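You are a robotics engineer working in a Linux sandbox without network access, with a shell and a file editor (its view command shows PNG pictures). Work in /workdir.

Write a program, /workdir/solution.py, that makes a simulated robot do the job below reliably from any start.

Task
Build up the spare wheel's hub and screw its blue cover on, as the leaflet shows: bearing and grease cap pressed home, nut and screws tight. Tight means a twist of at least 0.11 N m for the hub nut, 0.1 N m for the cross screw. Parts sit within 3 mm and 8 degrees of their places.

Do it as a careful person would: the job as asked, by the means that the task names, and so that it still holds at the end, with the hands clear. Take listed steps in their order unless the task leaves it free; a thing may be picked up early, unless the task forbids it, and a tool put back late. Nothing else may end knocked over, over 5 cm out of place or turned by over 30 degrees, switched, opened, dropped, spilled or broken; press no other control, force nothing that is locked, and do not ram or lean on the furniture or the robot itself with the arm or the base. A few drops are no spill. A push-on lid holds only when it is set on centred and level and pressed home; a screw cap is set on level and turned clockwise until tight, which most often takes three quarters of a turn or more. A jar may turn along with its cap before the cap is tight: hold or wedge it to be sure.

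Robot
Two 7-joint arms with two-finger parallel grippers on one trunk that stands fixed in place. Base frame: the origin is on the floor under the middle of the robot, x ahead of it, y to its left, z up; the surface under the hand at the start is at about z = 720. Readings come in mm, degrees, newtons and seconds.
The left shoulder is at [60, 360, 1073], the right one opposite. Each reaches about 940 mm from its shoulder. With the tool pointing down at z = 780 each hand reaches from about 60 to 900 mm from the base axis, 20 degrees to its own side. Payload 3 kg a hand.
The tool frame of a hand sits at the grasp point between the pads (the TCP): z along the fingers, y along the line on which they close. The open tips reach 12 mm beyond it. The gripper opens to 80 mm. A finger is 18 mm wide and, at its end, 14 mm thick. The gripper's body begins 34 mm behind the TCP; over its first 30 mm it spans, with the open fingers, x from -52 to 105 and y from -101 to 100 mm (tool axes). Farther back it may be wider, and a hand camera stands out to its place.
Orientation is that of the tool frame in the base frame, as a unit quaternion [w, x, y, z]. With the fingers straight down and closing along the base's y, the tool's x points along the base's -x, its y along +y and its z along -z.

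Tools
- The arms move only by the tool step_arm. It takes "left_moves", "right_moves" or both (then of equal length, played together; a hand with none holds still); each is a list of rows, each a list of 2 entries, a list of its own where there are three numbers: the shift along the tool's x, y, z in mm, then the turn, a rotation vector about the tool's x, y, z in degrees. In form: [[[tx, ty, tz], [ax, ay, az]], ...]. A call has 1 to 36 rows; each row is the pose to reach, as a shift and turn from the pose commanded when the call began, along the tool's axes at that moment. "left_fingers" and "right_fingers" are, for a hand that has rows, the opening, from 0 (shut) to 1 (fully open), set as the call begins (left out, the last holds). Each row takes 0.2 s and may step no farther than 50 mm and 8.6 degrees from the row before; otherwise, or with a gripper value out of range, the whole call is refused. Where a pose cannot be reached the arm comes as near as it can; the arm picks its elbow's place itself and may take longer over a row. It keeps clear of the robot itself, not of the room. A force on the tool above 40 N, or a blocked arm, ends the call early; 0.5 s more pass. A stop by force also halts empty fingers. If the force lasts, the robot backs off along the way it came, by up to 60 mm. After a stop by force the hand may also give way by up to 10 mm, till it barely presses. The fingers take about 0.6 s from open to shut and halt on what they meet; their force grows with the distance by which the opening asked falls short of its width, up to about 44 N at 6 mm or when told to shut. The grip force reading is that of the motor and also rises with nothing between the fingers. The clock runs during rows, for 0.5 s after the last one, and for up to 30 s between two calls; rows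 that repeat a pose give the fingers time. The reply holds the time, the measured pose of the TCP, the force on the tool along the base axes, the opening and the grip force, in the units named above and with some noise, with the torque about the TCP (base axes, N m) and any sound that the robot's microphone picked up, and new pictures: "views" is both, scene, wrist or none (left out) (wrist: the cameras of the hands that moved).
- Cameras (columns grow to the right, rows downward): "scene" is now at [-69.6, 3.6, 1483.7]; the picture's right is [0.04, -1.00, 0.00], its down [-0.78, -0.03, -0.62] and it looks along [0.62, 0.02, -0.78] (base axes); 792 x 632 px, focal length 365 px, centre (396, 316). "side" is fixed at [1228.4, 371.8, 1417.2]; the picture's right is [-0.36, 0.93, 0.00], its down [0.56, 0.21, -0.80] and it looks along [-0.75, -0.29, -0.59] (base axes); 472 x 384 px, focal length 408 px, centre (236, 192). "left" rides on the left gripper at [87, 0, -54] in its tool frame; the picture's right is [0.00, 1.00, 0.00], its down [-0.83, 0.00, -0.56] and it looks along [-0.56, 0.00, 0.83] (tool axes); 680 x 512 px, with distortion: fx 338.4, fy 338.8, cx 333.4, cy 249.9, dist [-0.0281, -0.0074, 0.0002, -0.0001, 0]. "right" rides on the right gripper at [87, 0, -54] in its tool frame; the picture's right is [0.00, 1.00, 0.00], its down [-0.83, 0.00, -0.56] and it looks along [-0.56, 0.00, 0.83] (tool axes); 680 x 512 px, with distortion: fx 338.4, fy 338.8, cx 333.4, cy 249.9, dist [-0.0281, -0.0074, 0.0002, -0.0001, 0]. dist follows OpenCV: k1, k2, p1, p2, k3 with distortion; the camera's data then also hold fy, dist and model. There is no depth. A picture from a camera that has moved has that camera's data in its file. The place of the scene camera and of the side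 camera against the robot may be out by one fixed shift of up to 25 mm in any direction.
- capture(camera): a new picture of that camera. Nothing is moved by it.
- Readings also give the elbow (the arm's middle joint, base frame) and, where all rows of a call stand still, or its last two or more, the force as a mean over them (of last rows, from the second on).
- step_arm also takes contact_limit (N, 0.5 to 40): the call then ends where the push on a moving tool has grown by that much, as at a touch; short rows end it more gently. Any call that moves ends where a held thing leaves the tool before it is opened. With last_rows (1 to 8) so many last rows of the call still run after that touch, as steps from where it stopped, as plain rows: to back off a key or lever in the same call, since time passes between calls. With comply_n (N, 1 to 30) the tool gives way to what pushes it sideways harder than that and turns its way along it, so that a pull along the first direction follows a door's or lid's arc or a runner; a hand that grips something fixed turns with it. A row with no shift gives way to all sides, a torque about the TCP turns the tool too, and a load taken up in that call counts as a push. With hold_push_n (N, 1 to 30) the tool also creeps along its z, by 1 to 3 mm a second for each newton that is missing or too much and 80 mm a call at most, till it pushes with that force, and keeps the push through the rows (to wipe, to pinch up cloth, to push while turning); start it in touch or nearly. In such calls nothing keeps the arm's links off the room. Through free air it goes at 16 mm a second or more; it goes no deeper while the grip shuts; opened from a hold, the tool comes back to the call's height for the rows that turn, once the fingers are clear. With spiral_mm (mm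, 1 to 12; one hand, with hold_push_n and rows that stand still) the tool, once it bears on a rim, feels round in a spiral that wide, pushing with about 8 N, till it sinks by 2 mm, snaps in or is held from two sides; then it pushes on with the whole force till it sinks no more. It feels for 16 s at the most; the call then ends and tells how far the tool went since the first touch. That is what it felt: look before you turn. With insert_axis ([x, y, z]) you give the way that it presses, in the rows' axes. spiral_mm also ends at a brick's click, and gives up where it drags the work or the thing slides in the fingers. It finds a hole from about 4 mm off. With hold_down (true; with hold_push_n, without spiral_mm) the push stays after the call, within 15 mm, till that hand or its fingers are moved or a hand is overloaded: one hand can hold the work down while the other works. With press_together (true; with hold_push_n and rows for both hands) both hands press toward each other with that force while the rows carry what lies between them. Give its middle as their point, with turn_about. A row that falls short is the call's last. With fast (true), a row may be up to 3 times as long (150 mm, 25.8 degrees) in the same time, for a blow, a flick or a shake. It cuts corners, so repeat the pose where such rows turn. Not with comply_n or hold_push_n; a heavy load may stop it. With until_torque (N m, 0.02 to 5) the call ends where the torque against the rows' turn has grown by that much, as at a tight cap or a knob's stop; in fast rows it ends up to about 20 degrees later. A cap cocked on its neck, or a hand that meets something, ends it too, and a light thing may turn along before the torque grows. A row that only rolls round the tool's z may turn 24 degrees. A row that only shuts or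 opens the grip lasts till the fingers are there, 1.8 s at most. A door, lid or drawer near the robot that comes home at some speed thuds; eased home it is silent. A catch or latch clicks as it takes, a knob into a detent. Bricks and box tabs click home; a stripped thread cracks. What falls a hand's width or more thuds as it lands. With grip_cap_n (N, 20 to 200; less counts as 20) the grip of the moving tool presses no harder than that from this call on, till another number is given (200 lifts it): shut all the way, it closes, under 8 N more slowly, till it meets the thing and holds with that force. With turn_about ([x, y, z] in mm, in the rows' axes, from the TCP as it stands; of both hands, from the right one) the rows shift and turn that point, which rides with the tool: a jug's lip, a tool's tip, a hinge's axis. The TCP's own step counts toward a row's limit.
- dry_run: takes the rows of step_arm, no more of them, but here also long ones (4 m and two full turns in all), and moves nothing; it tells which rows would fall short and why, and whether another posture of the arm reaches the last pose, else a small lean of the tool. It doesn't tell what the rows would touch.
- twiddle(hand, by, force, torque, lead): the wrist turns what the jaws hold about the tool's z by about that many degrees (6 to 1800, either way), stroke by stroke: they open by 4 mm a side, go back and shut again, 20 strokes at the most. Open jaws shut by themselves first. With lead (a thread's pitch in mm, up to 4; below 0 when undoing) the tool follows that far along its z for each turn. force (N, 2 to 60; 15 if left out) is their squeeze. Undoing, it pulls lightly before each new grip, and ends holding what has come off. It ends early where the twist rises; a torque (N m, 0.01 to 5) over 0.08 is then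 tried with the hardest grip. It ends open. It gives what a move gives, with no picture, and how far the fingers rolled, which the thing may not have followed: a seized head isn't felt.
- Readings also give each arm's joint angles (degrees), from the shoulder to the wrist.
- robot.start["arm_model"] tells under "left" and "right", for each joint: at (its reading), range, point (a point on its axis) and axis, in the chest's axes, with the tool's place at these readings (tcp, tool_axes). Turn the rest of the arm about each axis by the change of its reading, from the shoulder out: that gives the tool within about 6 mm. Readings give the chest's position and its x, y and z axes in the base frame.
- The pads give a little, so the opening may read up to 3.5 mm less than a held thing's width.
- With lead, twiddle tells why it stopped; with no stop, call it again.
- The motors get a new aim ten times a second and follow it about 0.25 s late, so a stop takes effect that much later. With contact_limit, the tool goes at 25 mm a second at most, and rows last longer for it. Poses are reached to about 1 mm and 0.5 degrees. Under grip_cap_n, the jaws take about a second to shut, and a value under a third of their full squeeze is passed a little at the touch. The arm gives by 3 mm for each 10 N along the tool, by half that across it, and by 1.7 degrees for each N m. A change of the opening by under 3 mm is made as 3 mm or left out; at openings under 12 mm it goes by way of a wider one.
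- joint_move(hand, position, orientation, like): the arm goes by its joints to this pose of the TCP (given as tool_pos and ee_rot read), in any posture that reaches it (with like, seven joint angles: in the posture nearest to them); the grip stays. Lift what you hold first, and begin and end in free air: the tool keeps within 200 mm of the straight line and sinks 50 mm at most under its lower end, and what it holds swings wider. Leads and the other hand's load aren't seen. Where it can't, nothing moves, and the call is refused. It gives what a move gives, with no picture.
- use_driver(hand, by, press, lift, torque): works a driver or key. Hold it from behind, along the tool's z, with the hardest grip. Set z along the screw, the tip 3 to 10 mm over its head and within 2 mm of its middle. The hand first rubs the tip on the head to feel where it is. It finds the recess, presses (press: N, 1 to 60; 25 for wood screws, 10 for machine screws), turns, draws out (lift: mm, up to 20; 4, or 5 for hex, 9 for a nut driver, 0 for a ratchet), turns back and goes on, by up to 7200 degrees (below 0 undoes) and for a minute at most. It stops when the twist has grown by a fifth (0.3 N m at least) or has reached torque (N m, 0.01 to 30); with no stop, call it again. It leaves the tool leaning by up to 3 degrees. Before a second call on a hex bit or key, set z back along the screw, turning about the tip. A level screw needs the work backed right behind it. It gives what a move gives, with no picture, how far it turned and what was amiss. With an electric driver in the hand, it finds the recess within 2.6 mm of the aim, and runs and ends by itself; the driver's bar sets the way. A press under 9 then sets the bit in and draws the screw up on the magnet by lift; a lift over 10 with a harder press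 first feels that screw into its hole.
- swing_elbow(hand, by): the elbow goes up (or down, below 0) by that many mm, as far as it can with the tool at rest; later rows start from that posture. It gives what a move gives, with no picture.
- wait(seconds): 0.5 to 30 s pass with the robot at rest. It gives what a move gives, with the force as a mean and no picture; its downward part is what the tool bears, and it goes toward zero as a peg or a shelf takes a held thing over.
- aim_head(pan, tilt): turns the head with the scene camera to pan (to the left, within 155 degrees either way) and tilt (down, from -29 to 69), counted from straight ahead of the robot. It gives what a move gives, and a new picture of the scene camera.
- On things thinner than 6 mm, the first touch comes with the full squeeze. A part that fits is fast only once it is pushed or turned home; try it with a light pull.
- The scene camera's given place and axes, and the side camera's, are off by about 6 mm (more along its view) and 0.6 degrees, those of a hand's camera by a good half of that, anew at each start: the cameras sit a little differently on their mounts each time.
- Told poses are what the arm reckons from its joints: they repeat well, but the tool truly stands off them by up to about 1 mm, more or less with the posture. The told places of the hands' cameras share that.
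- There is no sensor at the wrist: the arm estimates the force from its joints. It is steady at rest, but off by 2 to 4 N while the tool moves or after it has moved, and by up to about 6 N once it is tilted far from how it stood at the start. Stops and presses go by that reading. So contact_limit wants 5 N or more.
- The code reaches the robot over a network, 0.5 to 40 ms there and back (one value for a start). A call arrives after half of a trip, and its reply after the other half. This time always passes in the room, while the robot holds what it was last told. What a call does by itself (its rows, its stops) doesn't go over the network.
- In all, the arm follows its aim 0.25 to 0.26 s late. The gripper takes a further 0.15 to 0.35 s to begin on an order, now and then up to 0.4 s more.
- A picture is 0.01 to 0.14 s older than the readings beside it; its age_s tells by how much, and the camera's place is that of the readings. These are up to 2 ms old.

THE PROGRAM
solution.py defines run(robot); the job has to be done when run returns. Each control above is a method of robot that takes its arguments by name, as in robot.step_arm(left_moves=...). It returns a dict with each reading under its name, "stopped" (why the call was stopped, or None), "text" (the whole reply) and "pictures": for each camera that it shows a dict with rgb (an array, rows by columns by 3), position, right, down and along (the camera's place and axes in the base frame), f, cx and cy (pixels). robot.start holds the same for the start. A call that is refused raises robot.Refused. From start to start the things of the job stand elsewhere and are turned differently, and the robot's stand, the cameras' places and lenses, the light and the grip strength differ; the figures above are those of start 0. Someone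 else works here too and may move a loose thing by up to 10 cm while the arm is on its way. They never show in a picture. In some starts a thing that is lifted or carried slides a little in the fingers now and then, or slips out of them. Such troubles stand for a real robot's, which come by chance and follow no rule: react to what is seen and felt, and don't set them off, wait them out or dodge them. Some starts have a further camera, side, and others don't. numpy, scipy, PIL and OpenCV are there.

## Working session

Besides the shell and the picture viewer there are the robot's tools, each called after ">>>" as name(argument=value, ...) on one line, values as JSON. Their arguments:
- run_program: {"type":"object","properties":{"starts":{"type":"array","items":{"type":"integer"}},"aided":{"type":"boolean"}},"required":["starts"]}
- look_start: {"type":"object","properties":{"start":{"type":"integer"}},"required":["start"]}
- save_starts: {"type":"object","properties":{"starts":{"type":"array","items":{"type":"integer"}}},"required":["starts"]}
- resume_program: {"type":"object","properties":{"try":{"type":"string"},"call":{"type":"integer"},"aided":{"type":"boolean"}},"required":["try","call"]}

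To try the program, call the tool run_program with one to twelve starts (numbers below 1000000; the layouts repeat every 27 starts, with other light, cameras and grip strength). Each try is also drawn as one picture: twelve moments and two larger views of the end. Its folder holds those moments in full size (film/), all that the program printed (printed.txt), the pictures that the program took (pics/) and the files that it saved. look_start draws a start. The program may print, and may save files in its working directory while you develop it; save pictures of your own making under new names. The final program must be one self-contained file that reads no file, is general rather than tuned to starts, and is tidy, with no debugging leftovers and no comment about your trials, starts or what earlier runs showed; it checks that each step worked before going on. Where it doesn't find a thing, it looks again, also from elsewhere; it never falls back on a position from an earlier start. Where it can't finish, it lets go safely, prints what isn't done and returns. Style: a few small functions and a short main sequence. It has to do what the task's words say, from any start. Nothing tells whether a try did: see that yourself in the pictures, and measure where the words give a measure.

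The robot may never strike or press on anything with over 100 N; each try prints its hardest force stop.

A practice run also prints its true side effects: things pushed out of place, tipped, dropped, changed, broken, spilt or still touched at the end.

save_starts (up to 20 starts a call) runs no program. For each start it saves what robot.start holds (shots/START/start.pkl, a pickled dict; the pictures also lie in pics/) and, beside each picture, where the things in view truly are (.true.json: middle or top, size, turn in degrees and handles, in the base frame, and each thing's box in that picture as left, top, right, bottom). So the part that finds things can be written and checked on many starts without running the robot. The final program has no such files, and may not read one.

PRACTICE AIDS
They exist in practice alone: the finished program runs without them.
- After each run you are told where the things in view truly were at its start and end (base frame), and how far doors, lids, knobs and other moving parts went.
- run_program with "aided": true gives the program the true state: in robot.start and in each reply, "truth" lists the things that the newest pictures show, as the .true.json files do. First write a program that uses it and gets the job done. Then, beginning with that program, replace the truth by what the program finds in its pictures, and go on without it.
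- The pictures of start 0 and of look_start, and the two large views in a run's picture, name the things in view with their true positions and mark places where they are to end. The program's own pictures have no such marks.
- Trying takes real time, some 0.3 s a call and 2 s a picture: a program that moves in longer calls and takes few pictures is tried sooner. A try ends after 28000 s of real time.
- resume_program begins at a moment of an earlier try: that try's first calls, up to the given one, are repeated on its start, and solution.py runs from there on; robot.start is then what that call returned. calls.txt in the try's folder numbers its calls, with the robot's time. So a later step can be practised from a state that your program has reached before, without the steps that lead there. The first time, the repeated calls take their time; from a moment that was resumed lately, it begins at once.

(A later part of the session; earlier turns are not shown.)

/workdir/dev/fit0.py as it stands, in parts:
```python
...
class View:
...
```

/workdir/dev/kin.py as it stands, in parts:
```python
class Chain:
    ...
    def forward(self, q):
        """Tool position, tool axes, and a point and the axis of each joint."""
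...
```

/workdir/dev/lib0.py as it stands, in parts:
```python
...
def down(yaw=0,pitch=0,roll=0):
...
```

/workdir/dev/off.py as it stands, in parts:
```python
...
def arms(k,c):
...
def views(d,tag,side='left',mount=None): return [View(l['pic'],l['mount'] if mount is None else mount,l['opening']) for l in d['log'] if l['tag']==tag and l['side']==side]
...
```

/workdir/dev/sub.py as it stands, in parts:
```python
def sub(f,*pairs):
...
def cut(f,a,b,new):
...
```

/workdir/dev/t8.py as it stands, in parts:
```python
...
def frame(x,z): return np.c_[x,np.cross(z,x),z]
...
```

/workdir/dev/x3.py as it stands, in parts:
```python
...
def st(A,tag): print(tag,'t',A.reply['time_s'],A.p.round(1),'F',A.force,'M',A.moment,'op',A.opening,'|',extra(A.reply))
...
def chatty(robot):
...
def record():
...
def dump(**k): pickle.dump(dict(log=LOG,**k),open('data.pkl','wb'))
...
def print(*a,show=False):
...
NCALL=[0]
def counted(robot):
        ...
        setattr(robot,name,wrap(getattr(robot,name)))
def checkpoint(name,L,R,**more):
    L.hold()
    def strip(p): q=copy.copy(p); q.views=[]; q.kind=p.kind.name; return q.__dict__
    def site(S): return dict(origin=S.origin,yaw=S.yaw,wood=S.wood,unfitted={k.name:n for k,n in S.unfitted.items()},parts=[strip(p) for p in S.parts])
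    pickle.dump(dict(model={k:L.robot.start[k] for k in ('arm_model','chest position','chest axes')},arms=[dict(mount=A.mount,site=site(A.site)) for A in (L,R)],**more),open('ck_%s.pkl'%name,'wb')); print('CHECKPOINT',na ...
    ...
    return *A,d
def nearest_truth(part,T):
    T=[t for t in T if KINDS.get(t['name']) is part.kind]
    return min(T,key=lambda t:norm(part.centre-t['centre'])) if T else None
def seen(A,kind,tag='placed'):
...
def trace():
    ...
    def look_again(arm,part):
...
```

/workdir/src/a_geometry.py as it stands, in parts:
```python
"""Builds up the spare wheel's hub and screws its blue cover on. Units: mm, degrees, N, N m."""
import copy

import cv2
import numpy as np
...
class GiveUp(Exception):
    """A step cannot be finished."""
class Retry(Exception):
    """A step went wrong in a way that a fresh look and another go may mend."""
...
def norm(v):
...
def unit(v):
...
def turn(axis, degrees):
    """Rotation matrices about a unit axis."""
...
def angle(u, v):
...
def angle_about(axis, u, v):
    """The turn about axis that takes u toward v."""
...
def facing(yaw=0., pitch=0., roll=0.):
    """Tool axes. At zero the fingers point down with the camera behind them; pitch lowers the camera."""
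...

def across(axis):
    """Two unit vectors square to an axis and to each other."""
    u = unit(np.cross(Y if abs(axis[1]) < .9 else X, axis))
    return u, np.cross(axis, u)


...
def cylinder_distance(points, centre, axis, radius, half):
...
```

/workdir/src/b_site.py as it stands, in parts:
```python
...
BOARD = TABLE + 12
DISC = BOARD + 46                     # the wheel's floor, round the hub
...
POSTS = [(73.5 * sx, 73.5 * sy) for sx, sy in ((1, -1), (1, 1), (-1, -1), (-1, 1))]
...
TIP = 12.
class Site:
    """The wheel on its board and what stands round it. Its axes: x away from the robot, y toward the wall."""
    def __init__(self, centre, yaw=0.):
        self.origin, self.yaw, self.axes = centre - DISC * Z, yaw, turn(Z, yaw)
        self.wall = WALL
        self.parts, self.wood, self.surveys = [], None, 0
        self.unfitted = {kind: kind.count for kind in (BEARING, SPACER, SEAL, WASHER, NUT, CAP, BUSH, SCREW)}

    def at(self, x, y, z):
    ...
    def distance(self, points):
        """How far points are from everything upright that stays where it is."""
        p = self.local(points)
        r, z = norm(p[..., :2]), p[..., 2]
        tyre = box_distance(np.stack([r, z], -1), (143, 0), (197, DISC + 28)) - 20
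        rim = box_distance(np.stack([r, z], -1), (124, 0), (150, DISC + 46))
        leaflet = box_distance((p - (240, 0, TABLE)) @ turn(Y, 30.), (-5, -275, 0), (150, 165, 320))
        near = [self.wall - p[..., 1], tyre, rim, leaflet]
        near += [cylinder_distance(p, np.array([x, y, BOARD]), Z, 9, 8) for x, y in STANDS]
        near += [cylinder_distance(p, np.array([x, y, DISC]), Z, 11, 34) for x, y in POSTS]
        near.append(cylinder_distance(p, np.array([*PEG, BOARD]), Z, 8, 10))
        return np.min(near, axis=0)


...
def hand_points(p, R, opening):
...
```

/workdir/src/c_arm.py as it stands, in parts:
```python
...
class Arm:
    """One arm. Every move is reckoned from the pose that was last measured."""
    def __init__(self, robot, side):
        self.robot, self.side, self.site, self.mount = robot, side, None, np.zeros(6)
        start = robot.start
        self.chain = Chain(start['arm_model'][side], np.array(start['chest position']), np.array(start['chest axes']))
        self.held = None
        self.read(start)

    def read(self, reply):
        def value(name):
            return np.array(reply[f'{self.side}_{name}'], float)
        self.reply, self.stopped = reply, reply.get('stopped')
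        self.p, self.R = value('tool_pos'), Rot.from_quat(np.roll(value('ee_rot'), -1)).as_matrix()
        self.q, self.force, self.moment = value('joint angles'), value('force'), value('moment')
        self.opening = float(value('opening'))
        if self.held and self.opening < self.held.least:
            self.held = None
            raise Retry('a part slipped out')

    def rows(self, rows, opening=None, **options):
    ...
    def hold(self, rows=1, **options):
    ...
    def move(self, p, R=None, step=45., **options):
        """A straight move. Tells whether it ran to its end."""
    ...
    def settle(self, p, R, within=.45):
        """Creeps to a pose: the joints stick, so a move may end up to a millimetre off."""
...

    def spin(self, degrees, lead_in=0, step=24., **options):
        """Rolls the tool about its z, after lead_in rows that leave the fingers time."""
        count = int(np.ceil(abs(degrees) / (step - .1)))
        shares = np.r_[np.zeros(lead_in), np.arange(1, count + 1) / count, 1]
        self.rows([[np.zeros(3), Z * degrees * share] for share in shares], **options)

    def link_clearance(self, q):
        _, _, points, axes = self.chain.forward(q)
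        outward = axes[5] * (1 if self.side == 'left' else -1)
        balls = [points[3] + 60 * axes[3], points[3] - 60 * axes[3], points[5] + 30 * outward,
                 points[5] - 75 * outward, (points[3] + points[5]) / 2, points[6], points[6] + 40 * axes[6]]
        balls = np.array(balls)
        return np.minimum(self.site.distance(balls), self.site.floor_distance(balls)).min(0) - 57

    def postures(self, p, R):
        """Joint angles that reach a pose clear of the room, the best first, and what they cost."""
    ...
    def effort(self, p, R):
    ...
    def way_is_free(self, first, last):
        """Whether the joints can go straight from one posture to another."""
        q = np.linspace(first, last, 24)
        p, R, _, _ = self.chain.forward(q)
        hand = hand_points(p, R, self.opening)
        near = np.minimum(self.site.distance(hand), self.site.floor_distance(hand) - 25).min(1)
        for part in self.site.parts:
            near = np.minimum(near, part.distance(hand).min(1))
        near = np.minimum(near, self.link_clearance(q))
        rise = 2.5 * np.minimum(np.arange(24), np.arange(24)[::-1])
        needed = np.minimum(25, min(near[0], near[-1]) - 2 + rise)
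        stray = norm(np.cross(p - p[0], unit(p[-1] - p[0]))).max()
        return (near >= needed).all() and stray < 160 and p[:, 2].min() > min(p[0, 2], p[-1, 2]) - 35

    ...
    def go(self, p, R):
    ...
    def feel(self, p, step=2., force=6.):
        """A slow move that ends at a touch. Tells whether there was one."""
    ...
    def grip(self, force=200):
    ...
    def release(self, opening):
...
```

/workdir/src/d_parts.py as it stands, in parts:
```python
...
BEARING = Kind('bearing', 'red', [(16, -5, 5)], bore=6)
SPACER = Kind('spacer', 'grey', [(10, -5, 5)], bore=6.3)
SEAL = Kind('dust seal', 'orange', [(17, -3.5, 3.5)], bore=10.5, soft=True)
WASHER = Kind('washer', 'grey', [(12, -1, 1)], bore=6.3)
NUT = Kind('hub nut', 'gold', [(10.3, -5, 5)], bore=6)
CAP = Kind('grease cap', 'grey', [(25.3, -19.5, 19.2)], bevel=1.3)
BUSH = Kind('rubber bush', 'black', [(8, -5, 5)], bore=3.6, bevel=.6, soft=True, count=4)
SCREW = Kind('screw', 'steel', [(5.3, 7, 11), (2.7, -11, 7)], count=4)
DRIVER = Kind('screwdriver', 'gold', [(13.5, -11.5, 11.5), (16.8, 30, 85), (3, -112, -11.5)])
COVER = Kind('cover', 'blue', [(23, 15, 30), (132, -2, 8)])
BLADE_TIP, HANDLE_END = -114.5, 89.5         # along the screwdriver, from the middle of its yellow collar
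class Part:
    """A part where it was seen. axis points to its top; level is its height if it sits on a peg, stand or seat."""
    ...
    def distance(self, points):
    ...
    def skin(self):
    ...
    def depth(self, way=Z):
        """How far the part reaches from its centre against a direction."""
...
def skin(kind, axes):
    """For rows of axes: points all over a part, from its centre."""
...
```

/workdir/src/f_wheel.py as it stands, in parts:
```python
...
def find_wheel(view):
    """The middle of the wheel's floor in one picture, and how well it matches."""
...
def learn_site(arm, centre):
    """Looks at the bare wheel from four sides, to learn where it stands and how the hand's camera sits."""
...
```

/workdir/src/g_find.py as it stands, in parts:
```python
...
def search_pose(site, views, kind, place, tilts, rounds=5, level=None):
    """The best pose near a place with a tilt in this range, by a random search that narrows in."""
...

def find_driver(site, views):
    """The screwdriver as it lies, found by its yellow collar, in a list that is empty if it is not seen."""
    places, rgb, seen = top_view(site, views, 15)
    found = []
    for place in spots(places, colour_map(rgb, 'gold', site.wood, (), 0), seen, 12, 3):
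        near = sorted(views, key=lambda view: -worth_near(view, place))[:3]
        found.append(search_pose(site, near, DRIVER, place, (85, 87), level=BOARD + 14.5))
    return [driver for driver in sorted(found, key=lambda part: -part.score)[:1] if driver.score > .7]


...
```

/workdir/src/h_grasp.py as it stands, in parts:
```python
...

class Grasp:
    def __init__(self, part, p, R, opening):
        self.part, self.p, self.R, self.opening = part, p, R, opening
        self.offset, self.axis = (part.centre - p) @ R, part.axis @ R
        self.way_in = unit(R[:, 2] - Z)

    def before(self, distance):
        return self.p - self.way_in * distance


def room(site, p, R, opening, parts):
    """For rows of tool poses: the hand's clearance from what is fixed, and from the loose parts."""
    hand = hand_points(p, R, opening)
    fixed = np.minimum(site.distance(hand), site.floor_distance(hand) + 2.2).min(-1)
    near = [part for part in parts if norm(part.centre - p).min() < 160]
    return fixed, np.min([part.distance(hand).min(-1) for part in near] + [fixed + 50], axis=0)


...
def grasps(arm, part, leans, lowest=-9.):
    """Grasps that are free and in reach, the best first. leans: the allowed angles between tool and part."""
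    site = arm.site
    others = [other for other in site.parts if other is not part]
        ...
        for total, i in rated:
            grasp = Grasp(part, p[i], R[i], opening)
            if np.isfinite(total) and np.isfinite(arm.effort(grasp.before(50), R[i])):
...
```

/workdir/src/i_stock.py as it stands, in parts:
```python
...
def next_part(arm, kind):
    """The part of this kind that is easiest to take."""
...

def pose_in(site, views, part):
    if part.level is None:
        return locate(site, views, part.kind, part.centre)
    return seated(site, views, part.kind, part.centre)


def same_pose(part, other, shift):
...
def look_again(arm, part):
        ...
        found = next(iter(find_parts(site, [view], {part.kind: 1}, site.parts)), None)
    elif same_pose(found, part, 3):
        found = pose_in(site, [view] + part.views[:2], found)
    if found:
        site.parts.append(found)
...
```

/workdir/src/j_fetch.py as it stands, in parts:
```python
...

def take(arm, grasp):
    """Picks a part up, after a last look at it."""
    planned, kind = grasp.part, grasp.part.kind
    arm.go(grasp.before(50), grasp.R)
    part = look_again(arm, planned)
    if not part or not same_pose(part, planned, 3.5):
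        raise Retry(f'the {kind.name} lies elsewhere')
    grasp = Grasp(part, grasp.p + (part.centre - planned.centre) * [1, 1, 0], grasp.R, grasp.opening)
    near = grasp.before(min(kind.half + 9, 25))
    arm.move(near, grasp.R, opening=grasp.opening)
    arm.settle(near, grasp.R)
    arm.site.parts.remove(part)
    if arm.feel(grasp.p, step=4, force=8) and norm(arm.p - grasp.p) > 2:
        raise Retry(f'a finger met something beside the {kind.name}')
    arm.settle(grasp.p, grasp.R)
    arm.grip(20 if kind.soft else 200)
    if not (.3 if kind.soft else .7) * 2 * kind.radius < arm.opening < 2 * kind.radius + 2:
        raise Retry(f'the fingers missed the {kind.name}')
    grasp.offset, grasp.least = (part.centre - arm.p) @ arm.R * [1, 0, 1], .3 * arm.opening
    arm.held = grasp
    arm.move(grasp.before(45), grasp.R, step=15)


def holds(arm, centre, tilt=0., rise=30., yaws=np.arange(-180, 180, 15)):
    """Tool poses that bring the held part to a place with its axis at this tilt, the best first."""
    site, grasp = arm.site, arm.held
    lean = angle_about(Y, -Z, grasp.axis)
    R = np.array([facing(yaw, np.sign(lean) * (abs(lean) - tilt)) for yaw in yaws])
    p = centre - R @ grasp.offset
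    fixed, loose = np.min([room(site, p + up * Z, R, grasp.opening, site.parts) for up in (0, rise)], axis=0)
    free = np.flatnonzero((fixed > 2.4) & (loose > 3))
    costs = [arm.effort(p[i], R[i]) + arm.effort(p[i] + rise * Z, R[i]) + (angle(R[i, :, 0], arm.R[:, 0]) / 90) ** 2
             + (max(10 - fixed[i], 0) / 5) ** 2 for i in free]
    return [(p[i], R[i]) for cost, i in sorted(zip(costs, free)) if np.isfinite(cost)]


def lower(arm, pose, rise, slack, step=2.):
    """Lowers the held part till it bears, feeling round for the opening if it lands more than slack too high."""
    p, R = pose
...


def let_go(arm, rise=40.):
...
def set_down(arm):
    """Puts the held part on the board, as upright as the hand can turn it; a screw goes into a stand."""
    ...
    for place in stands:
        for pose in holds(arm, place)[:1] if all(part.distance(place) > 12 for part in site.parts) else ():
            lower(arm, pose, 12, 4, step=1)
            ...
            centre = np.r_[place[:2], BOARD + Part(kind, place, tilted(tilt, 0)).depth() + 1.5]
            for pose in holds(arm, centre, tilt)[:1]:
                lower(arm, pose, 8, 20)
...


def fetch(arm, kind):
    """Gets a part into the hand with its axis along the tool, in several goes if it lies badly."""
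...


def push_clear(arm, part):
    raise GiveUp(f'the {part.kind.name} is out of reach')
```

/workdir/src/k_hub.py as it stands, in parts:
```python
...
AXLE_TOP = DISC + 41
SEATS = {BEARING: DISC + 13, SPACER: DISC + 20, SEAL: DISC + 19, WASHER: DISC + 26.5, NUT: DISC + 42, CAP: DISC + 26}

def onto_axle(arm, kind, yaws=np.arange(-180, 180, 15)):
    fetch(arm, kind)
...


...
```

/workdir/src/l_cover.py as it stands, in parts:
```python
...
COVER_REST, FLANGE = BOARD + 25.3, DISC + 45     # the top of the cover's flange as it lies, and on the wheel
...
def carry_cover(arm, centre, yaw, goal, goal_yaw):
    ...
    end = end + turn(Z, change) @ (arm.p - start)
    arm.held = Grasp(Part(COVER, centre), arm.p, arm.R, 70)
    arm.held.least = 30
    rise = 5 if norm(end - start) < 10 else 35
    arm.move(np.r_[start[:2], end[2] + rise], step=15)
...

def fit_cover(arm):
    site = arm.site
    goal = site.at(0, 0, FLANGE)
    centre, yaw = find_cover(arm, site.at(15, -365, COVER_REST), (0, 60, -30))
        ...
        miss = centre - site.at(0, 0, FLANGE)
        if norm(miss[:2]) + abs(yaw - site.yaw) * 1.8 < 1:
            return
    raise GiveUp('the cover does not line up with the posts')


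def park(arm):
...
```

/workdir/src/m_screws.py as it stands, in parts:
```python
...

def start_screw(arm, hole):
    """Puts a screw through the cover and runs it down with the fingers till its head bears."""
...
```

View /workdir/v/a.png

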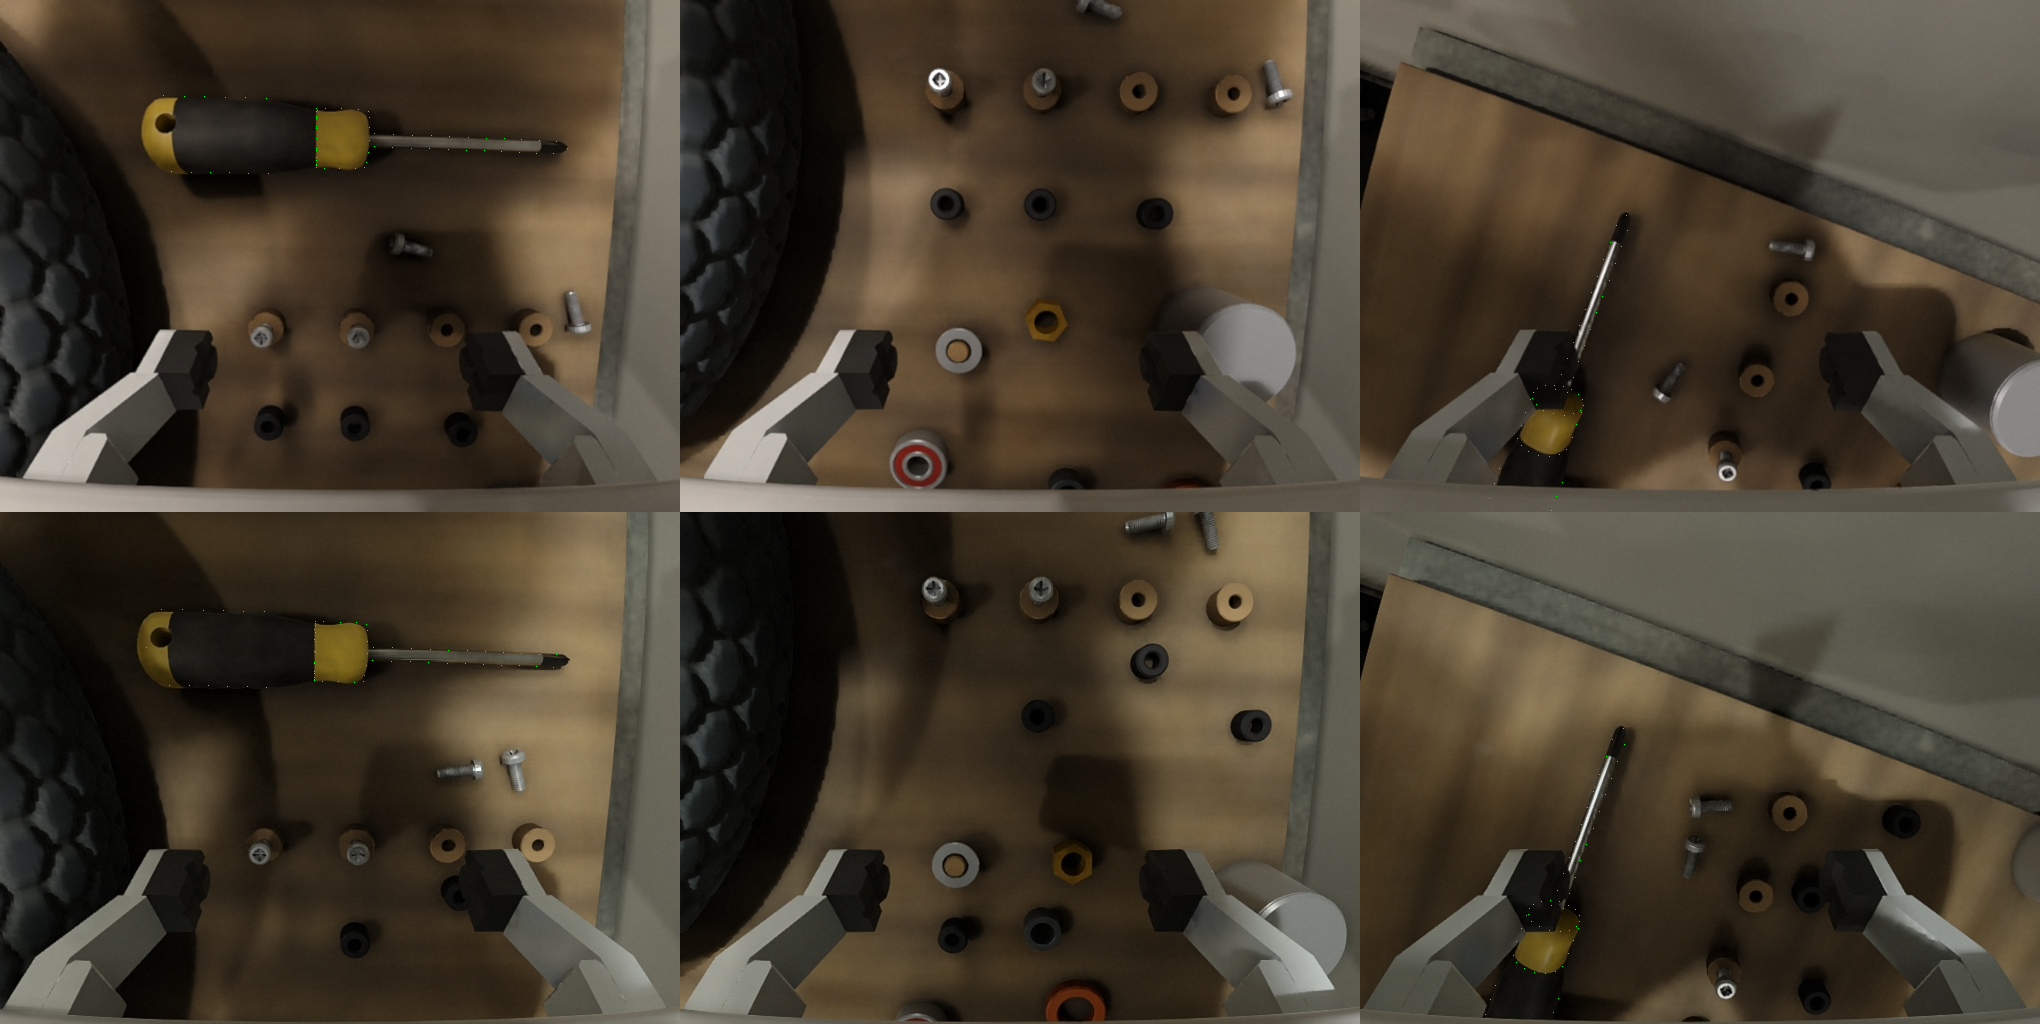

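```bash
cd /workdir; cat > /tmp/ed.py <<'E'
exec(open('/workdir/dev/sub.py').read())
sub('b_site.py',"""        self.parts, self.wood, self.surveys = [], None, 0
""","""        self.parts, self.fitted, self.wood, self.surveys = [], [], None, 0
""","""        near += [cylinder_distance(p, np.array([x, y, DISC]), Z, 11, 34) for x, y in POSTS]
""","""        near += [part.distance(points) for part in self.fitted]
""")
sub('c_arm.py',"""        self.held = None
        self.read(start)
""","""        self.held, self.snapped = None, False
        self.read(start)
""","""        self.opening = float(value('opening'))
""","""        self.opening = float(value('opening'))
        self.snapped |= 'snap' in reply.get('text', '')
""","""        hand = hand_points(p, R, self.opening)
        near =""","""        hand = hand_points(p, R, self.opening)
        if self.held:
            hand = np.concatenate([hand, p[:, None] + self.held.load() @ R.swapaxes(1, 2)], 1)
        near =""")
cut('c_arm.py',"    def spin(","    def link_clearance",'''    def spin(self, degrees, **options):
        """Rolls the tool about its z as far as the wrist allows. Returns how far it went."""
        wrist = self.q[6]
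        degrees = np.clip(degrees, wrist - self.chain.high[6] + 8, wrist - self.chain.low[6] - 8)
        count = int(abs(degrees) / 23.9) + 1
        self.rows([[np.zeros(3), Z * degrees * min(row / count, 1)] for row in range(1, count + 2)], **options)
        return wrist - self.q[6]

''')
sub('d_parts.py',"(3, -112, -11.5)","(2.5, -112, -11.5)","[(23, 15, 30), (132, -2, 8)]","[(23, 0, 30), (62, 0, 14)]")
sub('g_find.py',"search_pose(site, near, DRIVER, place, (85, 87), level=BOARD + 14.5))","lying_driver(site, near, place))",
'''def find_driver(site''','''def lying_driver(site, views, place):
    return search_pose(site, views, DRIVER, place, (86.5, 87), level=BOARD + 12.3)


def find_driver(site''')
cut('h_grasp.py',"class Grasp:","def room(",'''class Grasp:
    """A tool pose on a part that is this wide between the pads. offset and axis are the part's in the tool's axes."""

    def __init__(self, part, p, R, width):
        self.part, self.p, self.R, self.width = part, p, R, width
        self.opening, self.least = width + 10, .3 * width
        self.offset, self.axis = (part.centre - p) @ R, part.axis @ R

    def before(self, distance):
        return self.p - unit(self.R[:, 2] - Z) * distance

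    def load(self):
        return (self.part.skin() - self.p) @ self.R


''')
sub('h_grasp.py',"Grasp(part, p[i], R[i], opening)","Grasp(part, p[i], R[i], opening - 10)")
sub('i_stock.py','''def pose_in(site, views, part):
''','''def pose_in(site, views, part):
    if part.kind is DRIVER:
        return lying_driver(site, views, part.centre)
''','''    elif same_pose(found, part, 3):
        found = pose_in(site, [view] + part.views[:2], found)
''','''    elif same_pose(found, part, 4):
        found = Part(part.kind, .7 * part.centre + .3 * found.centre, part.axis, part.score, part.level, part.views)
''')
cut('j_fetch.py',"def take(","def lower(",'''def take(arm, grasp):
    """Picks a part up, after a last look at it."""
    planned, kind = grasp.part, grasp.part.kind
    arm.go(grasp.before(50), grasp.R)
    part = look_again(arm, planned)
    if not part or not same_pose(part, planned, 2):
        raise Retry(f'the {kind.name} lies elsewhere')
    grasp = Grasp(part, grasp.p + (part.centre - planned.centre) * [1, 1, 0], grasp.R, grasp.width)
    near = grasp.before(min(part.centre[2] + part.depth(-Z) + TIP + 5 - grasp.p[2], 40))
    arm.move(near, grasp.R, opening=grasp.opening)
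    arm.settle(near, grasp.R)
    arm.site.parts.remove(part)
    if arm.feel(grasp.p, step=4, force=8) and norm(arm.p - grasp.p) > 2:
        raise Retry(f'a finger met something beside the {kind.name}')
    arm.settle(grasp.p, grasp.R)
    arm.grip(20 if kind.soft else 200)
    if not (.3 if kind.soft else .7) * grasp.width < arm.opening < grasp.width + 2:
        raise Retry(f'the fingers missed the {kind.name}')
    arm.held = Grasp(part, arm.p, arm.R, grasp.width)
    arm.held.offset[1] = 0
    arm.move(grasp.before(45), grasp.R, step=15)


def holds(arm, grasp, centre, tilt=0., yaws=np.arange(-180, 180, 15)):
    """Tool poses that bring a grasped part to a place with its axis at this tilt, the best first."""
    site = arm.site
    lean = angle_about(Y, -Z, grasp.axis)
    R = np.array([facing(yaw, np.sign(lean) * (abs(lean) - tilt)) for yaw in yaws])
    p = centre - R @ grasp.offset
    others = [part for part in site.parts if part is not grasp.part]
    fixed, loose = np.min([room(site, p + up * Z, R, grasp.opening, others) for up in (0, 30)], axis=0)
    free = np.flatnonzero((fixed > 2.4) & (loose > 3))
    costs = [arm.effort(p[i], R[i]) + arm.effort(p[i] + 30 * Z, R[i]) + (angle(R[i, :, 0], arm.R[:, 0]) / 90) ** 2
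             + (max(10 - fixed[i], 0) / 5) ** 2 for i in free]
    return [(p[i], R[i]) for cost, i in sorted(zip(costs, free)) if np.isfinite(cost)]


''')
sub('j_fetch.py',"holds(arm, place)[:1]","holds(arm, arm.held, place + 2 * Z)[:1]","holds(arm, centre, tilt)","holds(arm, arm.held, centre, tilt)")
cut('j_fetch.py',"def fetch(","def push_clear(",'''def fetch(arm, kind, goal, leans=(0,), **options):
    """Takes a part, in several goes if it lies badly. Returns the tool pose that has it upright at the goal."""
    for _ in range(6):
        part = next_part(arm, kind)
        direct = islice(grasps(arm, part, leans), 10 if part.tilt < 5 else 0)
        grasp = next((g for g in direct if holds(arm, g, goal, **options)), None)
        if grasp:
            take(arm, grasp)
            for pose in holds(arm, arm.held, goal, **options):
                return pose
            raise Retry(f'the {kind.name} is not held well')
        grasp = next((g for most in (20, 50, 70, 150) for g in grasps(arm, part, np.arange(-most, most + 1, 10))), None)
        if grasp:
            take(arm, grasp)
            set_down(arm)
        else:
            push_clear(arm, part)
    raise Retry(f'the {kind.name} could not be brought upright')


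''')
sub('a_geometry.py',"import copy\n","import copy\nfrom itertools import islice\n",'''def across(axis):''','''def frame(x, z):
    """Tool axes with this z, and with x as near to the given one as can be."""
    y = unit(np.cross(z, x))
    return np.c_[np.cross(y, z), y, z]


def across(axis):''')
cut('k_hub.py',"def onto_axle(",None,'''def onto_axle(arm, kind, **options):
    pose = fetch(arm, kind, arm.site.at(0, 0, SEATS[kind]), **options)
    lower(arm, pose, AXLE_TOP + kind.half + 3 - SEATS[kind], 6)


def slide_on(arm, kind):
    onto_axle(arm, kind)
    let_go(arm)
    arm.site.unfitted[kind] -= 1


def press_on(arm, kind, opening):
    """Puts a part on the axle and presses it with both fingertips, harder and harder, till it snaps home."""
    if arm.site.unfitted[kind]:
        arm.snapped = False
        slide_on(arm, kind)
    top = arm.site.at(0, 0, SEATS[kind] + kind.half + TIP)
    arm.move(top + 6 * Z, opening=opening)
    arm.feel(top - 6 * Z, step=1)
    st(arm, 'touch')
    for force in (20, 30):
        if not arm.snapped:
            arm.hold(12, hold_push_n=force)
            st(arm, 'press %d' % force)
    if not arm.snapped:
        arm.move(arm.p - 18 * Z, step=2.5)
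        st(arm, 'press hard')
    arm.move(top + 40 * Z, step=15)
    if not arm.snapped:
        raise Retry(f'the {kind.name} did not snap home')


def wound_back(arm, p):
    """Hand yaws at a place that leave the wrist room for a long clockwise stroke."""
    yaws = np.arange(-180, 180, 15)
    wrists = [arm.postures(p, facing(yaw))[0][:1, 6] for yaw in yaws]
    return [yaw for yaw, wrist in zip(yaws, wrists) if len(wrist) and 65 < wrist[0] < 100]


def take_anew(arm, place, opening, squeeze):
    """Lets go, winds the wrist back by whole sides of a hexagon and grips again at a place."""
    arm.release(opening)
    arm.spin(-60 * max((108 - arm.q[6]) // 60, 0))
    arm.move(place, facing(angle_about(Z, Y, arm.R[:, 1])))
    arm.grip(squeeze)


def screw_nut(arm):
    """Runs the nut down. It is tight when it stands still and its corners force the jaws apart."""
    onto_axle(arm, NUT, yaws=wound_back(arm, arm.site.at(0, 0, AXLE_TOP + 10)))
    st(arm, 'nut touch')
    start, turned = arm.p.copy(), arm.spin(240, hold_push_n=3)
    while turned < 3300:
        take_anew(arm, start - min(turned, 1900) / 360 * NUT_PITCH * Z, 32, 20)
        op = arm.opening
        turned += arm.spin(240 if turned < 1850 else 85)
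        st(arm, 'stroke %d op %.1f q7 %d' % (turned, op, arm.q[6]))
        if turned > 1900 and arm.opening > NUT_FLATS + 1:
            arm.release(32)
            arm.move(start + 40 * Z)
            arm.site.unfitted[NUT] -= 1
            return
    raise GiveUp('the hub nut does not get tight')


def seat_bush(arm, post):
    lower(arm, fetch(arm, BUSH, arm.site.at(*post, DISC + 38), leans=(-20, -10, 0, 10, 20)), 8, 6, step=1)
    st(arm, 'bush')
    let_go(arm)
    arm.site.unfitted[BUSH] -= 1
''')
sub('k_hub.py',"SEATS = ","NUT_PITCH, NUT_FLATS = 1.5, 18.5\nSEATS = ")
sub('l_cover.py',"""    arm.held = Grasp(Part(COVER, centre), arm.p, arm.R, 70)
    arm.held.least = 30
""","""    arm.held = Grasp(Part(COVER, centre), arm.p, arm.R, 50)
""","def fit_cover(arm):\n    site = arm.site\n","def fit_cover(arm, other):\n    site = arm.site\n    park(other)\n","""* 1.8 < 1:
            return""","""* 1.8 < 1:
            for hand in (arm, other):
                hand.site.fitted = [Part(COVER, hand.site.at(0, 0, FLANGE))]
            return park(arm)""")
cut('m_screws.py',"def start_screw(",None,'''def start_screw(arm, post):
    """Puts a screw through the cover and runs it down with the fingers till its head bears."""
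    hole = arm.site.at(*post, FLANGE)
    lower(arm, fetch(arm, SCREW, hole - 1.5 * Z, yaws=wound_back(arm, hole + 15 * Z)), 16, 4, step=1.5)
    st(arm, 'screw in')
    start, turned = arm.p.copy(), arm.spin(270)
    while turned < 2000:
        take_anew(arm, np.r_[start[:2], max(start[2] - turned / 360, hole[2] + TIP + 1.5)], 14, 200)
        turned += arm.spin(300)
        st(arm, 'stroke %d' % turned)
    arm.release(14)
    arm.move(start + 40 * Z)
    arm.site.unfitted[SCREW] -= 1
''')
open('/workdir/src/n_driver.py','w').write('''

# ---------------------------------------------------------------- the screwdriver

MEETING = np.array([560., 40., 1060.])        # where its collar is when one hand holds it for the other
HANDLE, BLADE = 33.5, 5.                      # their widths


def reach_in(arm, p, R, width):
    """Comes along the tool's z and grips the screwdriver, which the other hand holds."""
    arm.release(width + 25)
    arm.go(p - 70 * R[:, 2], R)
    arm.move(p - 30 * R[:, 2], R)
    arm.settle(p - 30 * R[:, 2], R)
    if not arm.feel(p, step=4, force=8) or norm(arm.p - p) < 3:
        arm.settle(p, R)
        arm.grip()
        st(arm, 'reach in')
        if .6 * width < arm.opening < width + 3:
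            return
    draw_back(arm)
    raise Retry(f'the {arm.side} hand missed the screwdriver')


def draw_back(arm):
    arm.release(arm.opening + 25)
    arm.move(arm.p - 70 * arm.R[:, 2], step=20)


def change_grip(left, right, height, R):
    """The right hand holds the screwdriver upright by its blade while the left grips it anew, this far above its collar."""
    grasp = left.held
    upright = frame(Y, Z) @ frame(grasp.flat, grasp.axis).T
    left.go(MEETING - upright @ grasp.offset, upright)
    reach_in(right, MEETING - 32 * Z, frame(Z, Y), BLADE)
    draw_back(left)
    reach_in(left, MEETING + height * Z, R, HANDLE)
    left.held = Grasp(Part(DRIVER, MEETING), left.p, left.R, HANDLE)
    left.held.flat = Y @ left.R
    draw_back(right)
    park(right)


def take_driver(left, right):
    site = left.site
    part = next_part(left, DRIVER)
    others = [other for other in site.parts if other is not part]
    for along, roll in ((50, 0), (50, 15), (35, 0), (35, 15), (0, 0), (0, 15), (0, -15)):
        R = frame(-part.axis, -Z) @ turn(X, roll)
        grasp = Grasp(part, part.centre + along * part.axis + Z, R, HANDLE)
        if min(room(site, grasp.p, R, grasp.opening, others)) > 3 and np.isfinite(left.effort(grasp.before(50), R)):
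            print('  driver grasp', along, roll)
            take(left, grasp)
            left.held.flat, left.site.driver_grasp = -Z, grasp
            st(left, 'driver')
            return change_grip(left, right, 67, frame(-X, -Z))
    raise GiveUp('the screwdriver is out of reach')
''')
open('/workdir/src/y_main.py','w').write('''

# ---------------------------------------------------------------- the job

def measure_wheel(left, right):
    pictures = left.robot.start['pictures']
    centre, _ = max((find_wheel(View(pictures[name])) for name in ('scene', 'left', 'right')), key=lambda found: found[1])
    centre[2] = DISC
    learn_site(right, centre.copy())
    park(right)
    learn_site(left, centre.copy())


def recover(arm):
    """Gets the hand clear and empty after a step went wrong."""
    if not arm.held:
        arm.release(min(arm.opening + 8, 80))
    arm.move(arm.p + 40 * Z, step=15)
    if arm.held:
        set_down(arm)


def persist(step, arm, *details):
    """Does a step, and does it again if it goes wrong."""
    for attempt in range(8):
        try:
            if attempt:
                recover(arm)
            return step(arm, *details)
        except Retry as trouble:
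            print(f'{trouble}: trying again')
    raise GiveUp('it went wrong too often')


def steps(left, right):
    return [('measure the wheel', measure_wheel, left, right),
            ('press the bearing in', press_on, left, BEARING, 16),
            ('put the spacer on', slide_on, left, SPACER),
            ('put the dust seal on', slide_on, left, SEAL),
            ('put the washer on', slide_on, left, WASHER),
            ('tighten the hub nut', screw_nut, left),
            ('press the grease cap on', press_on, left, CAP, 20),
            *[(f'seat bush {i + 1}', seat_bush, left, post) for i, post in enumerate(POSTS)],
            ('fit the cover', fit_cover, right, left),
            *[(f'put screw {i + 1} in', start_screw, left, post) for i, post in enumerate(POSTS)],
            ('take the screwdriver', take_driver, left, right)]
''')
E
python /tmp/ed.py
cat > dev/e12.py <<'E'
FROM=None; UNTIL=99
def run(robot):
    record(); chatty(robot); counted(robot); trace()
    if FROM: L,R,d=restore(robot,FROM); first=d['step']
    else: L,R,first=Arm(robot,'left'),Arm(robot,'right'),0
    try:
        for i,(name,*step) in list(enumerate(steps(L,R)))[first:UNTIL]:
            TAG[0]='wheel' if i==0 else 'other'
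            persist(*step)
            kind=[k for k in step if isinstance(k,Kind)] or {screw_nut:[NUT],seat_bush:[BUSH],start_screw:[SCREW]}.get(step[0])
            print('DONE',name,'t',L.reply['time_s'],seen(L,kind[0]) if kind else '')
            checkpoint(str(i+1),L,R,step=i+1)
    except GiveUp as e: print('GIVEUP',name,e,show=True)
    finally: dump(left=(L.site.origin,L.site.yaw,L.mount))
E
python - <<'E'
exec(open('/workdir/dev/sub.py').read())
cut('/workdir/dev/x3.py',"def checkpoint(","def nearest_truth",'''class Pick(pickle.Pickler):
    def persistent_id(s,o):
        if isinstance(o,Kind): return ('kind',o.name)
        if isinstance(o,View): return ('view',)
        for c in (Part,Grasp,Site):
            if o is c: return ('class',c.__name__)
    def reducer_override(s,o):
        if isinstance(o,(Part,Grasp,Site)): return object.__new__,(type(o),),{**o.__dict__,**({'views':[]} if isinstance(o,Part) else {})}
        return NotImplemented
def plain(o):
    if isinstance(o,Kind): return ('KIND',o.name)
    if isinstance(o,(Part,Grasp,Site)): return ('OBJ',type(o).__name__,{k:plain(v) for k,v in o.__dict__.items() if k!='views'})
    if isinstance(o,list): return [plain(v) for v in o]
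    if isinstance(o,dict): return ('DICT',[(plain(k),plain(v)) for k,v in o.items()])
    return o
def rich(o):
    if isinstance(o,list): return [rich(v) for v in o]
    if isinstance(o,tuple) and o and isinstance(o[0],str):
        if o[0]=='KIND': return [k for k in globals().values() if isinstance(k,Kind) and k.name==o[1]][0]
        if o[0]=='DICT': return {rich(k):rich(v) for k,v in o[1]}
        x=Site(np.zeros(3)) if o[1]=='Site' else object.__new__(globals()[o[1]]); x.__dict__.update({k:rich(v) for k,v in o[2].items()})
        if o[1]=='Part': x.views=[]
        return x
    return o
def checkpoint(name,L,R,**more):
    L.hold()
    pickle.dump(dict(model={k:L.robot.start[k] for k in ('arm_model','chest position','chest axes')},arms=[dict(mount=A.mount,site=plain(A.site),held=plain(A.held)) for A in (L,R)],**more),open('ck_%s.pkl'%name,'wb')); print('CHECKPOINT',name,'call',NCALL[0])
def restore(robot,path):
    d=pickle.load(open('/workdir/runs/'+path,'rb')); robot.start.update(d['model']); A=[Arm(robot,'left'),Arm(robot,'right')]
    for a,s in zip(A,d['arms']): a.mount,a.site,a.held=s['mount'],rich(s['site']),rich(s['held'])
    return *A,d
''')
cut('/workdir/dev/x3.py',"class Pick(","def plain(","")
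E
dev/mk.sh dev/x3.py dev/e12.py; python dev/v5.py 2>/dev/null | cut -c1-230 | head -40
```

```text
1487 solution.py
0 [437.0, 65.0] cap(125,444,51|0) scre(-33,337,36|80) scre(225,407,34|90) scre(73,471,24|81) seal(235,448,32|37) spac(239,258,30|45)
1 [437.0, 65.0] bush(-58,469,25|0) cap(-40,368,51|0) scre(131,472,31|180) scre(86,408,36|80)
2 [537.0, 65.0] bear(239,286,32|31) bush(225,468,25|0) bush(4,452,37|0) cap(141,446,51|0) scre(79,423,36|80) scre(93,372,36|80)
3 [487.0, 115.0] bush(190,453,37|0) cap(106,450,51|0) scre(-54,357,36|80) scre(-86,451,36|80) seal(10,465,32|37)
4 [537.0, 65.0] bush(137,468,25|180) cap(128,399,51|0) scre(-12,464,30|38) scre(-54,338,36|80) scre(2,466,24|81) seal(236,395,32|35) spac(255,334,25|180)
5 [537.0, 165.0] bush(171,452,37|0) cap(-6,456,51|0) scre(-54,347,36|80) scre(235,389,31|125) spac(238,309,30|51)
6 [437.0, 65.0] bush(191,473,28|90) bush(264,269,28|90) bush(55,476,28|149) cap(117,410,51|0) scre(-62,391,36|80) scre(33,382,36|80) seal(2,445,35|0)
7 [437.0, 215.0] cap(152,439,51|0) scre(-43,374,36|80) scre(-43,404,36|80)
8 [437.0, 65.0] cap(117,410,51|0) scre(-12,468,24|80) scre(-63,338,36|80) scre(47,358,36|80) seal(213,445,35|0) spac(239,273,30|45)
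9 [437.0, 115.0] bush(181,449,37|0) cap(117,410,51|0) scre(-43,343,36|80) scre(-50,411,36|80) scre(58,473,24|80)
10 [437.0, 165.0] bush(174,451,37|0) cap(117,410,51|0) scre(-13,439,36|80) scre(-47,349,36|80)
11 [487.0, 115.0] bush(47,453,37|0) cap(-6,456,51|0) scre(-31,364,36|80) seal(201,441,35|0)
12 [537.0, 115.0] bush(238,463,25|0) cap(139,438,51|0) scre(66,409,36|80) scre(99,355,36|80) seal(-8,454,35|0)
13 [537.0, 65.0] bush(-35,454,37|0) cap(110,440,51|0) scre(-45,341,36|80) scre(-56,378,36|80) scre(13,456,36|77)
14 [537.0, 65.0] cap(111,458,51|0) scre(-38,348,36|80) scre(-7,466,30|123) scre(37,344,36|80)
15 [437.0, 115.0] bush(-23,459,37|0) cap(131,445,51|0) scre(-32,374,36|80) scre(-41,342,36|80) scre(58,366,36|80)
16 [537.0, 115.0] cap(216,457,50|12) scre(-61,371,36|80) scre(0,243,36|80) scre(144,428,36|80) seal(34,444,35|0)
17 [437.0, 65.0] cap(117,410,51|0) scre(-35,428,36|80) scre(9,465,30|38)
18 [487.0, 115.0] bush(-83,456,37|0) bush(27,474,28|90) cap(52,385,51|0) scre(-58,362,36|80) scre(238,404,31|180) seal(214,451,35|0)
19 [437.0, 115.0] bush(-74,458,37|0) cap(51,439,51|0) nut(244,350,30|90) scre(-63,414,36|80) scre(202,448,36|80)
20 [537.0, 65.0] bush(-52,469,28|90) bush(187,470,28|90) cap(188,403,51|0) scre(-19,468,24|80) scre(-58,355,36|80) scre(0,247,36|80) seal(235,463,30|27)
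21 [437.0, 165.0] bush(66,469,26|11) cap(152,395,51|0) scre(-24,440,36|80) scre(244,356,24|81) seal(236,402,32|35)
22 [587.0, 65.0] bear(238,292,33|34) bush(161,458,37|0) cap(106,451,51|0) scre(22,361,36|80) scre(8,458,35|73)
23 [487.0, 115.0] bear(237,293,33|38) bush(-3,469,28|26) cap(48,397,51|0) scre(117,457,36|80) scre(5,239,36|80) scre(59,467,24|80)
24 [487.0, 115.0] bush(-38,458,37|0) cap(104,402,51|0) scre(166,372,36|80) scre(92,475,24|81) seal(213,449,35|0)
25 [487.0, 65.0] cap(115,459,51|0) scre(-28,376,36|80) scre(-35,338,36|80) scre(18,420,36|80)
26 [437.0, 115.0] cap(117,410,51|0) scre(-37,365,36|80) scre(-47,336,36|80) scre(43,409,36|80) seal(185,447,35|0)
```

```bash
cd /workdir; cat > dev/t8.py <<'E'
exec(open('/workdir/dev/off.py').read())
for c in ((437,65),(587,65),(437,215)):
  L,R,S=arms(7,c); S.fitted=[Part(COVER,S.at(0,0,FLANGE))]
  for H in (MEETING,np.array([590,60,1060.]),np.array([560,0,1060.])):
    S.parts=[Part(DRIVER,H)]; L.opening=58; R.opening=30
    print(c,H,'right',[(round(R.effort(H-32*Z-b*Y,frame(s*Z,Y)),1)) for s in (1,-1) for b in (0,70)])
    R1=frame(-Z,-Y); q1=L.postures(H+50*Z+70*Y,R1)[0][0]
    for s in (1,-1):
        q2=L.postures(H+137*Z,frame(s*X,-Z))[0][0]; p,Q,_,_=L.chain.forward(np.linspace(q1,q2,24))
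        print('   ',s,q1.round(),q2.round(),L.way_is_free(q1,q2),S.parts[0].distance(hand_points(p,Q,58)).min().round())
    q0=R.postures(np.array([420,-360,1080.]),facing())[0][0]
    for s in (1,-1):
        q=R.postures(H-32*Z-70*Y,frame(s*Z,Y))[0][0]; print('    R',s,q.round(),R.way_is_free(q0,q))
E
python dev/t8.py
```

```text
(437, 65) [ 560.   40. 1060.] right [np.float64(0.8), np.float64(0.9), np.float64(0.8), np.float64(0.9)]
    1 [  63.    9.  -59.  130.   98.   92. -134.] [  35.    6.   -2.   93.    0.   81. -148.] False -16.0
    -1 [  63.    9.  -59.  130.   98.   92. -134.] [34.  6. -2. 93.  0. 81. 32.] False -9.0
    R 1 [ 30.  16. -15. 127. 105.  84.  37.] True
    R -1 [  30.   16.  -15.  127.  105.   84. -143.] True
(437, 65) [ 590.   60. 1060.] right [np.float64(0.8), np.float64(0.7), np.float64(0.8), np.float64(0.7)]
    1 [  52.   14.  -53.  125.   98.   97. -132.] [  30.    9.   -0.   89.    0.   82. -150.] False -15.0
    -1 [  52.   14.  -53.  125.   98.   97. -132.] [30.  9. -0. 89.  0. 82. 30.] False -10.0
    R 1 [ 18.  21.  -2. 120. 103.  80.  38.] True
    R -1 [  19.   21.   -2.  120.  103.   80. -142.] True
(437, 65) [ 560.    0. 1060.] right [np.float64(0.8), np.float64(1.1), np.float64(0.9), np.float64(1.1)]
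    1 [  55.    8.  -46.  129.  101.   87. -134.] [  38.   10.   -2.   87.    0.   83. -144.] False -16.0
    -1 [  55.    8.  -46.  129.  101.   87. -134.] [38. 10. -2. 87.  0. 83. 36.] False -6.0
    R 1 [ 33.  16. -24. 129. 102.  89.  37.] True
    R -1 [  34.   16.  -24.  129.  102.   89. -143.] True
(587, 65) [ 560.   40. 1060.] right [np.float64(0.8), np.float64(0.9), np.float64(0.8), np.float64(0.9)]
    1 [  63.    9.  -59.  130.   98.   92. -134.] [  35.    6.   -2.   93.    0.   81. -148.] False -16.0
    -1 [  63.    9.  -59.  130.   98.   92. -134.] [34.  6. -2. 93.  0. 81. 32.] False -9.0
    R 1 [ 30.  16. -15. 127. 105.  84.  37.] True
    R -1 [  30.   16.  -15.  127.  105.   84. -143.] True
(587, 65) [ 590.   60. 1060.] right [np.float64(0.8), np.float64(0.7), np.float64(0.8), np.float64(0.7)]
    1 [  52.   14.  -53.  125.   98.   97. -132.] [  30.    9.   -0.   89.    0.   82. -150.] False -15.0
    -1 [  52.   14.  -53.  125.   98.   97. -132.] [30.  9. -0. 89.  0. 82. 30.] False -10.0
    R 1 [ 18.  21.  -2. 120. 103.  80.  38.] True
    R -1 [  19.   21.   -2.  120.  103.   80. -142.] True
(587, 65) [ 560.    0. 1060.] right [np.float64(0.8), np.float64(1.1), np.float64(0.9), np.float64(1.1)]
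    1 [  55.    8.  -46.  129.  101.   87. -134.] [  38.   10.   -2.   87.    0.   83. -144.] False -16.0
    -1 [  55.    8.  -46.  129.  101.   87. -134.] [38. 10. -2. 87.  0. 83. 36.] False -6.0
    R 1 [ 33.  16. -24. 129. 102.  89.  37.] True
    R -1 [  34.   16.  -24.  129.  102.   89. -143.] True
(437, 215) [ 560.   40. 1060.] right [np.float64(0.8), np.float64(0.9), np.float64(0.8), np.float64(0.9)]
    1 [  63.    9.  -59.  130.   98.   92. -134.] [  35.    6.   -2.   93.    0.   81. -148.] False -16.0
    -1 [  63.    9.  -59.  130.   98.   92. -134.] [34.  6. -2. 93.  0. 81. 32.] False -9.0
    R 1 [ 30.  16. -15. 127. 105.  84.  37.] True
    R -1 [  30.   16.  -15.  127.  105.   84. -143.] True
(437, 215) [ 590.   60. 1060.] right [np.float64(0.8), np.float64(0.7), np.float64(0.8), np.float64(0.7)]
    1 [  52.   14.  -53.  125.   98.   97. -132.] [  30.    9.   -0.   89.    0.   82. -150.] False -15.0
    -1 [  52.   14.  -53.  125.   98.   97. -132.] [30.  9. -0. 89.  0. 82. 30.] False -10.0
    R 1 [ 18.  21.  -2. 120. 103.  80.  38.] True
    R -1 [  19.   21.   -2.  120.  103.   80. -142.] True
(437, 215) [ 560.    0. 1060.] right [np.float64(0.8), np.float64(1.1), np.float64(0.9), np.float64(1.1)]
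    1 [  55.    8.  -46.  129.  101.   87. -134.] [  38.   10.   -2.   87.    0.   83. -144.] False -16.0
    -1 [  55.    8.  -46.  129.  101.   87. -134.] [38. 10. -2. 87.  0. 83. 36.] False -6.0
    R 1 [ 33.  16. -24. 129. 102.  89.  37.] True
    R -1 [  34.   16.  -24.  129.  102.   89. -143.] True
```

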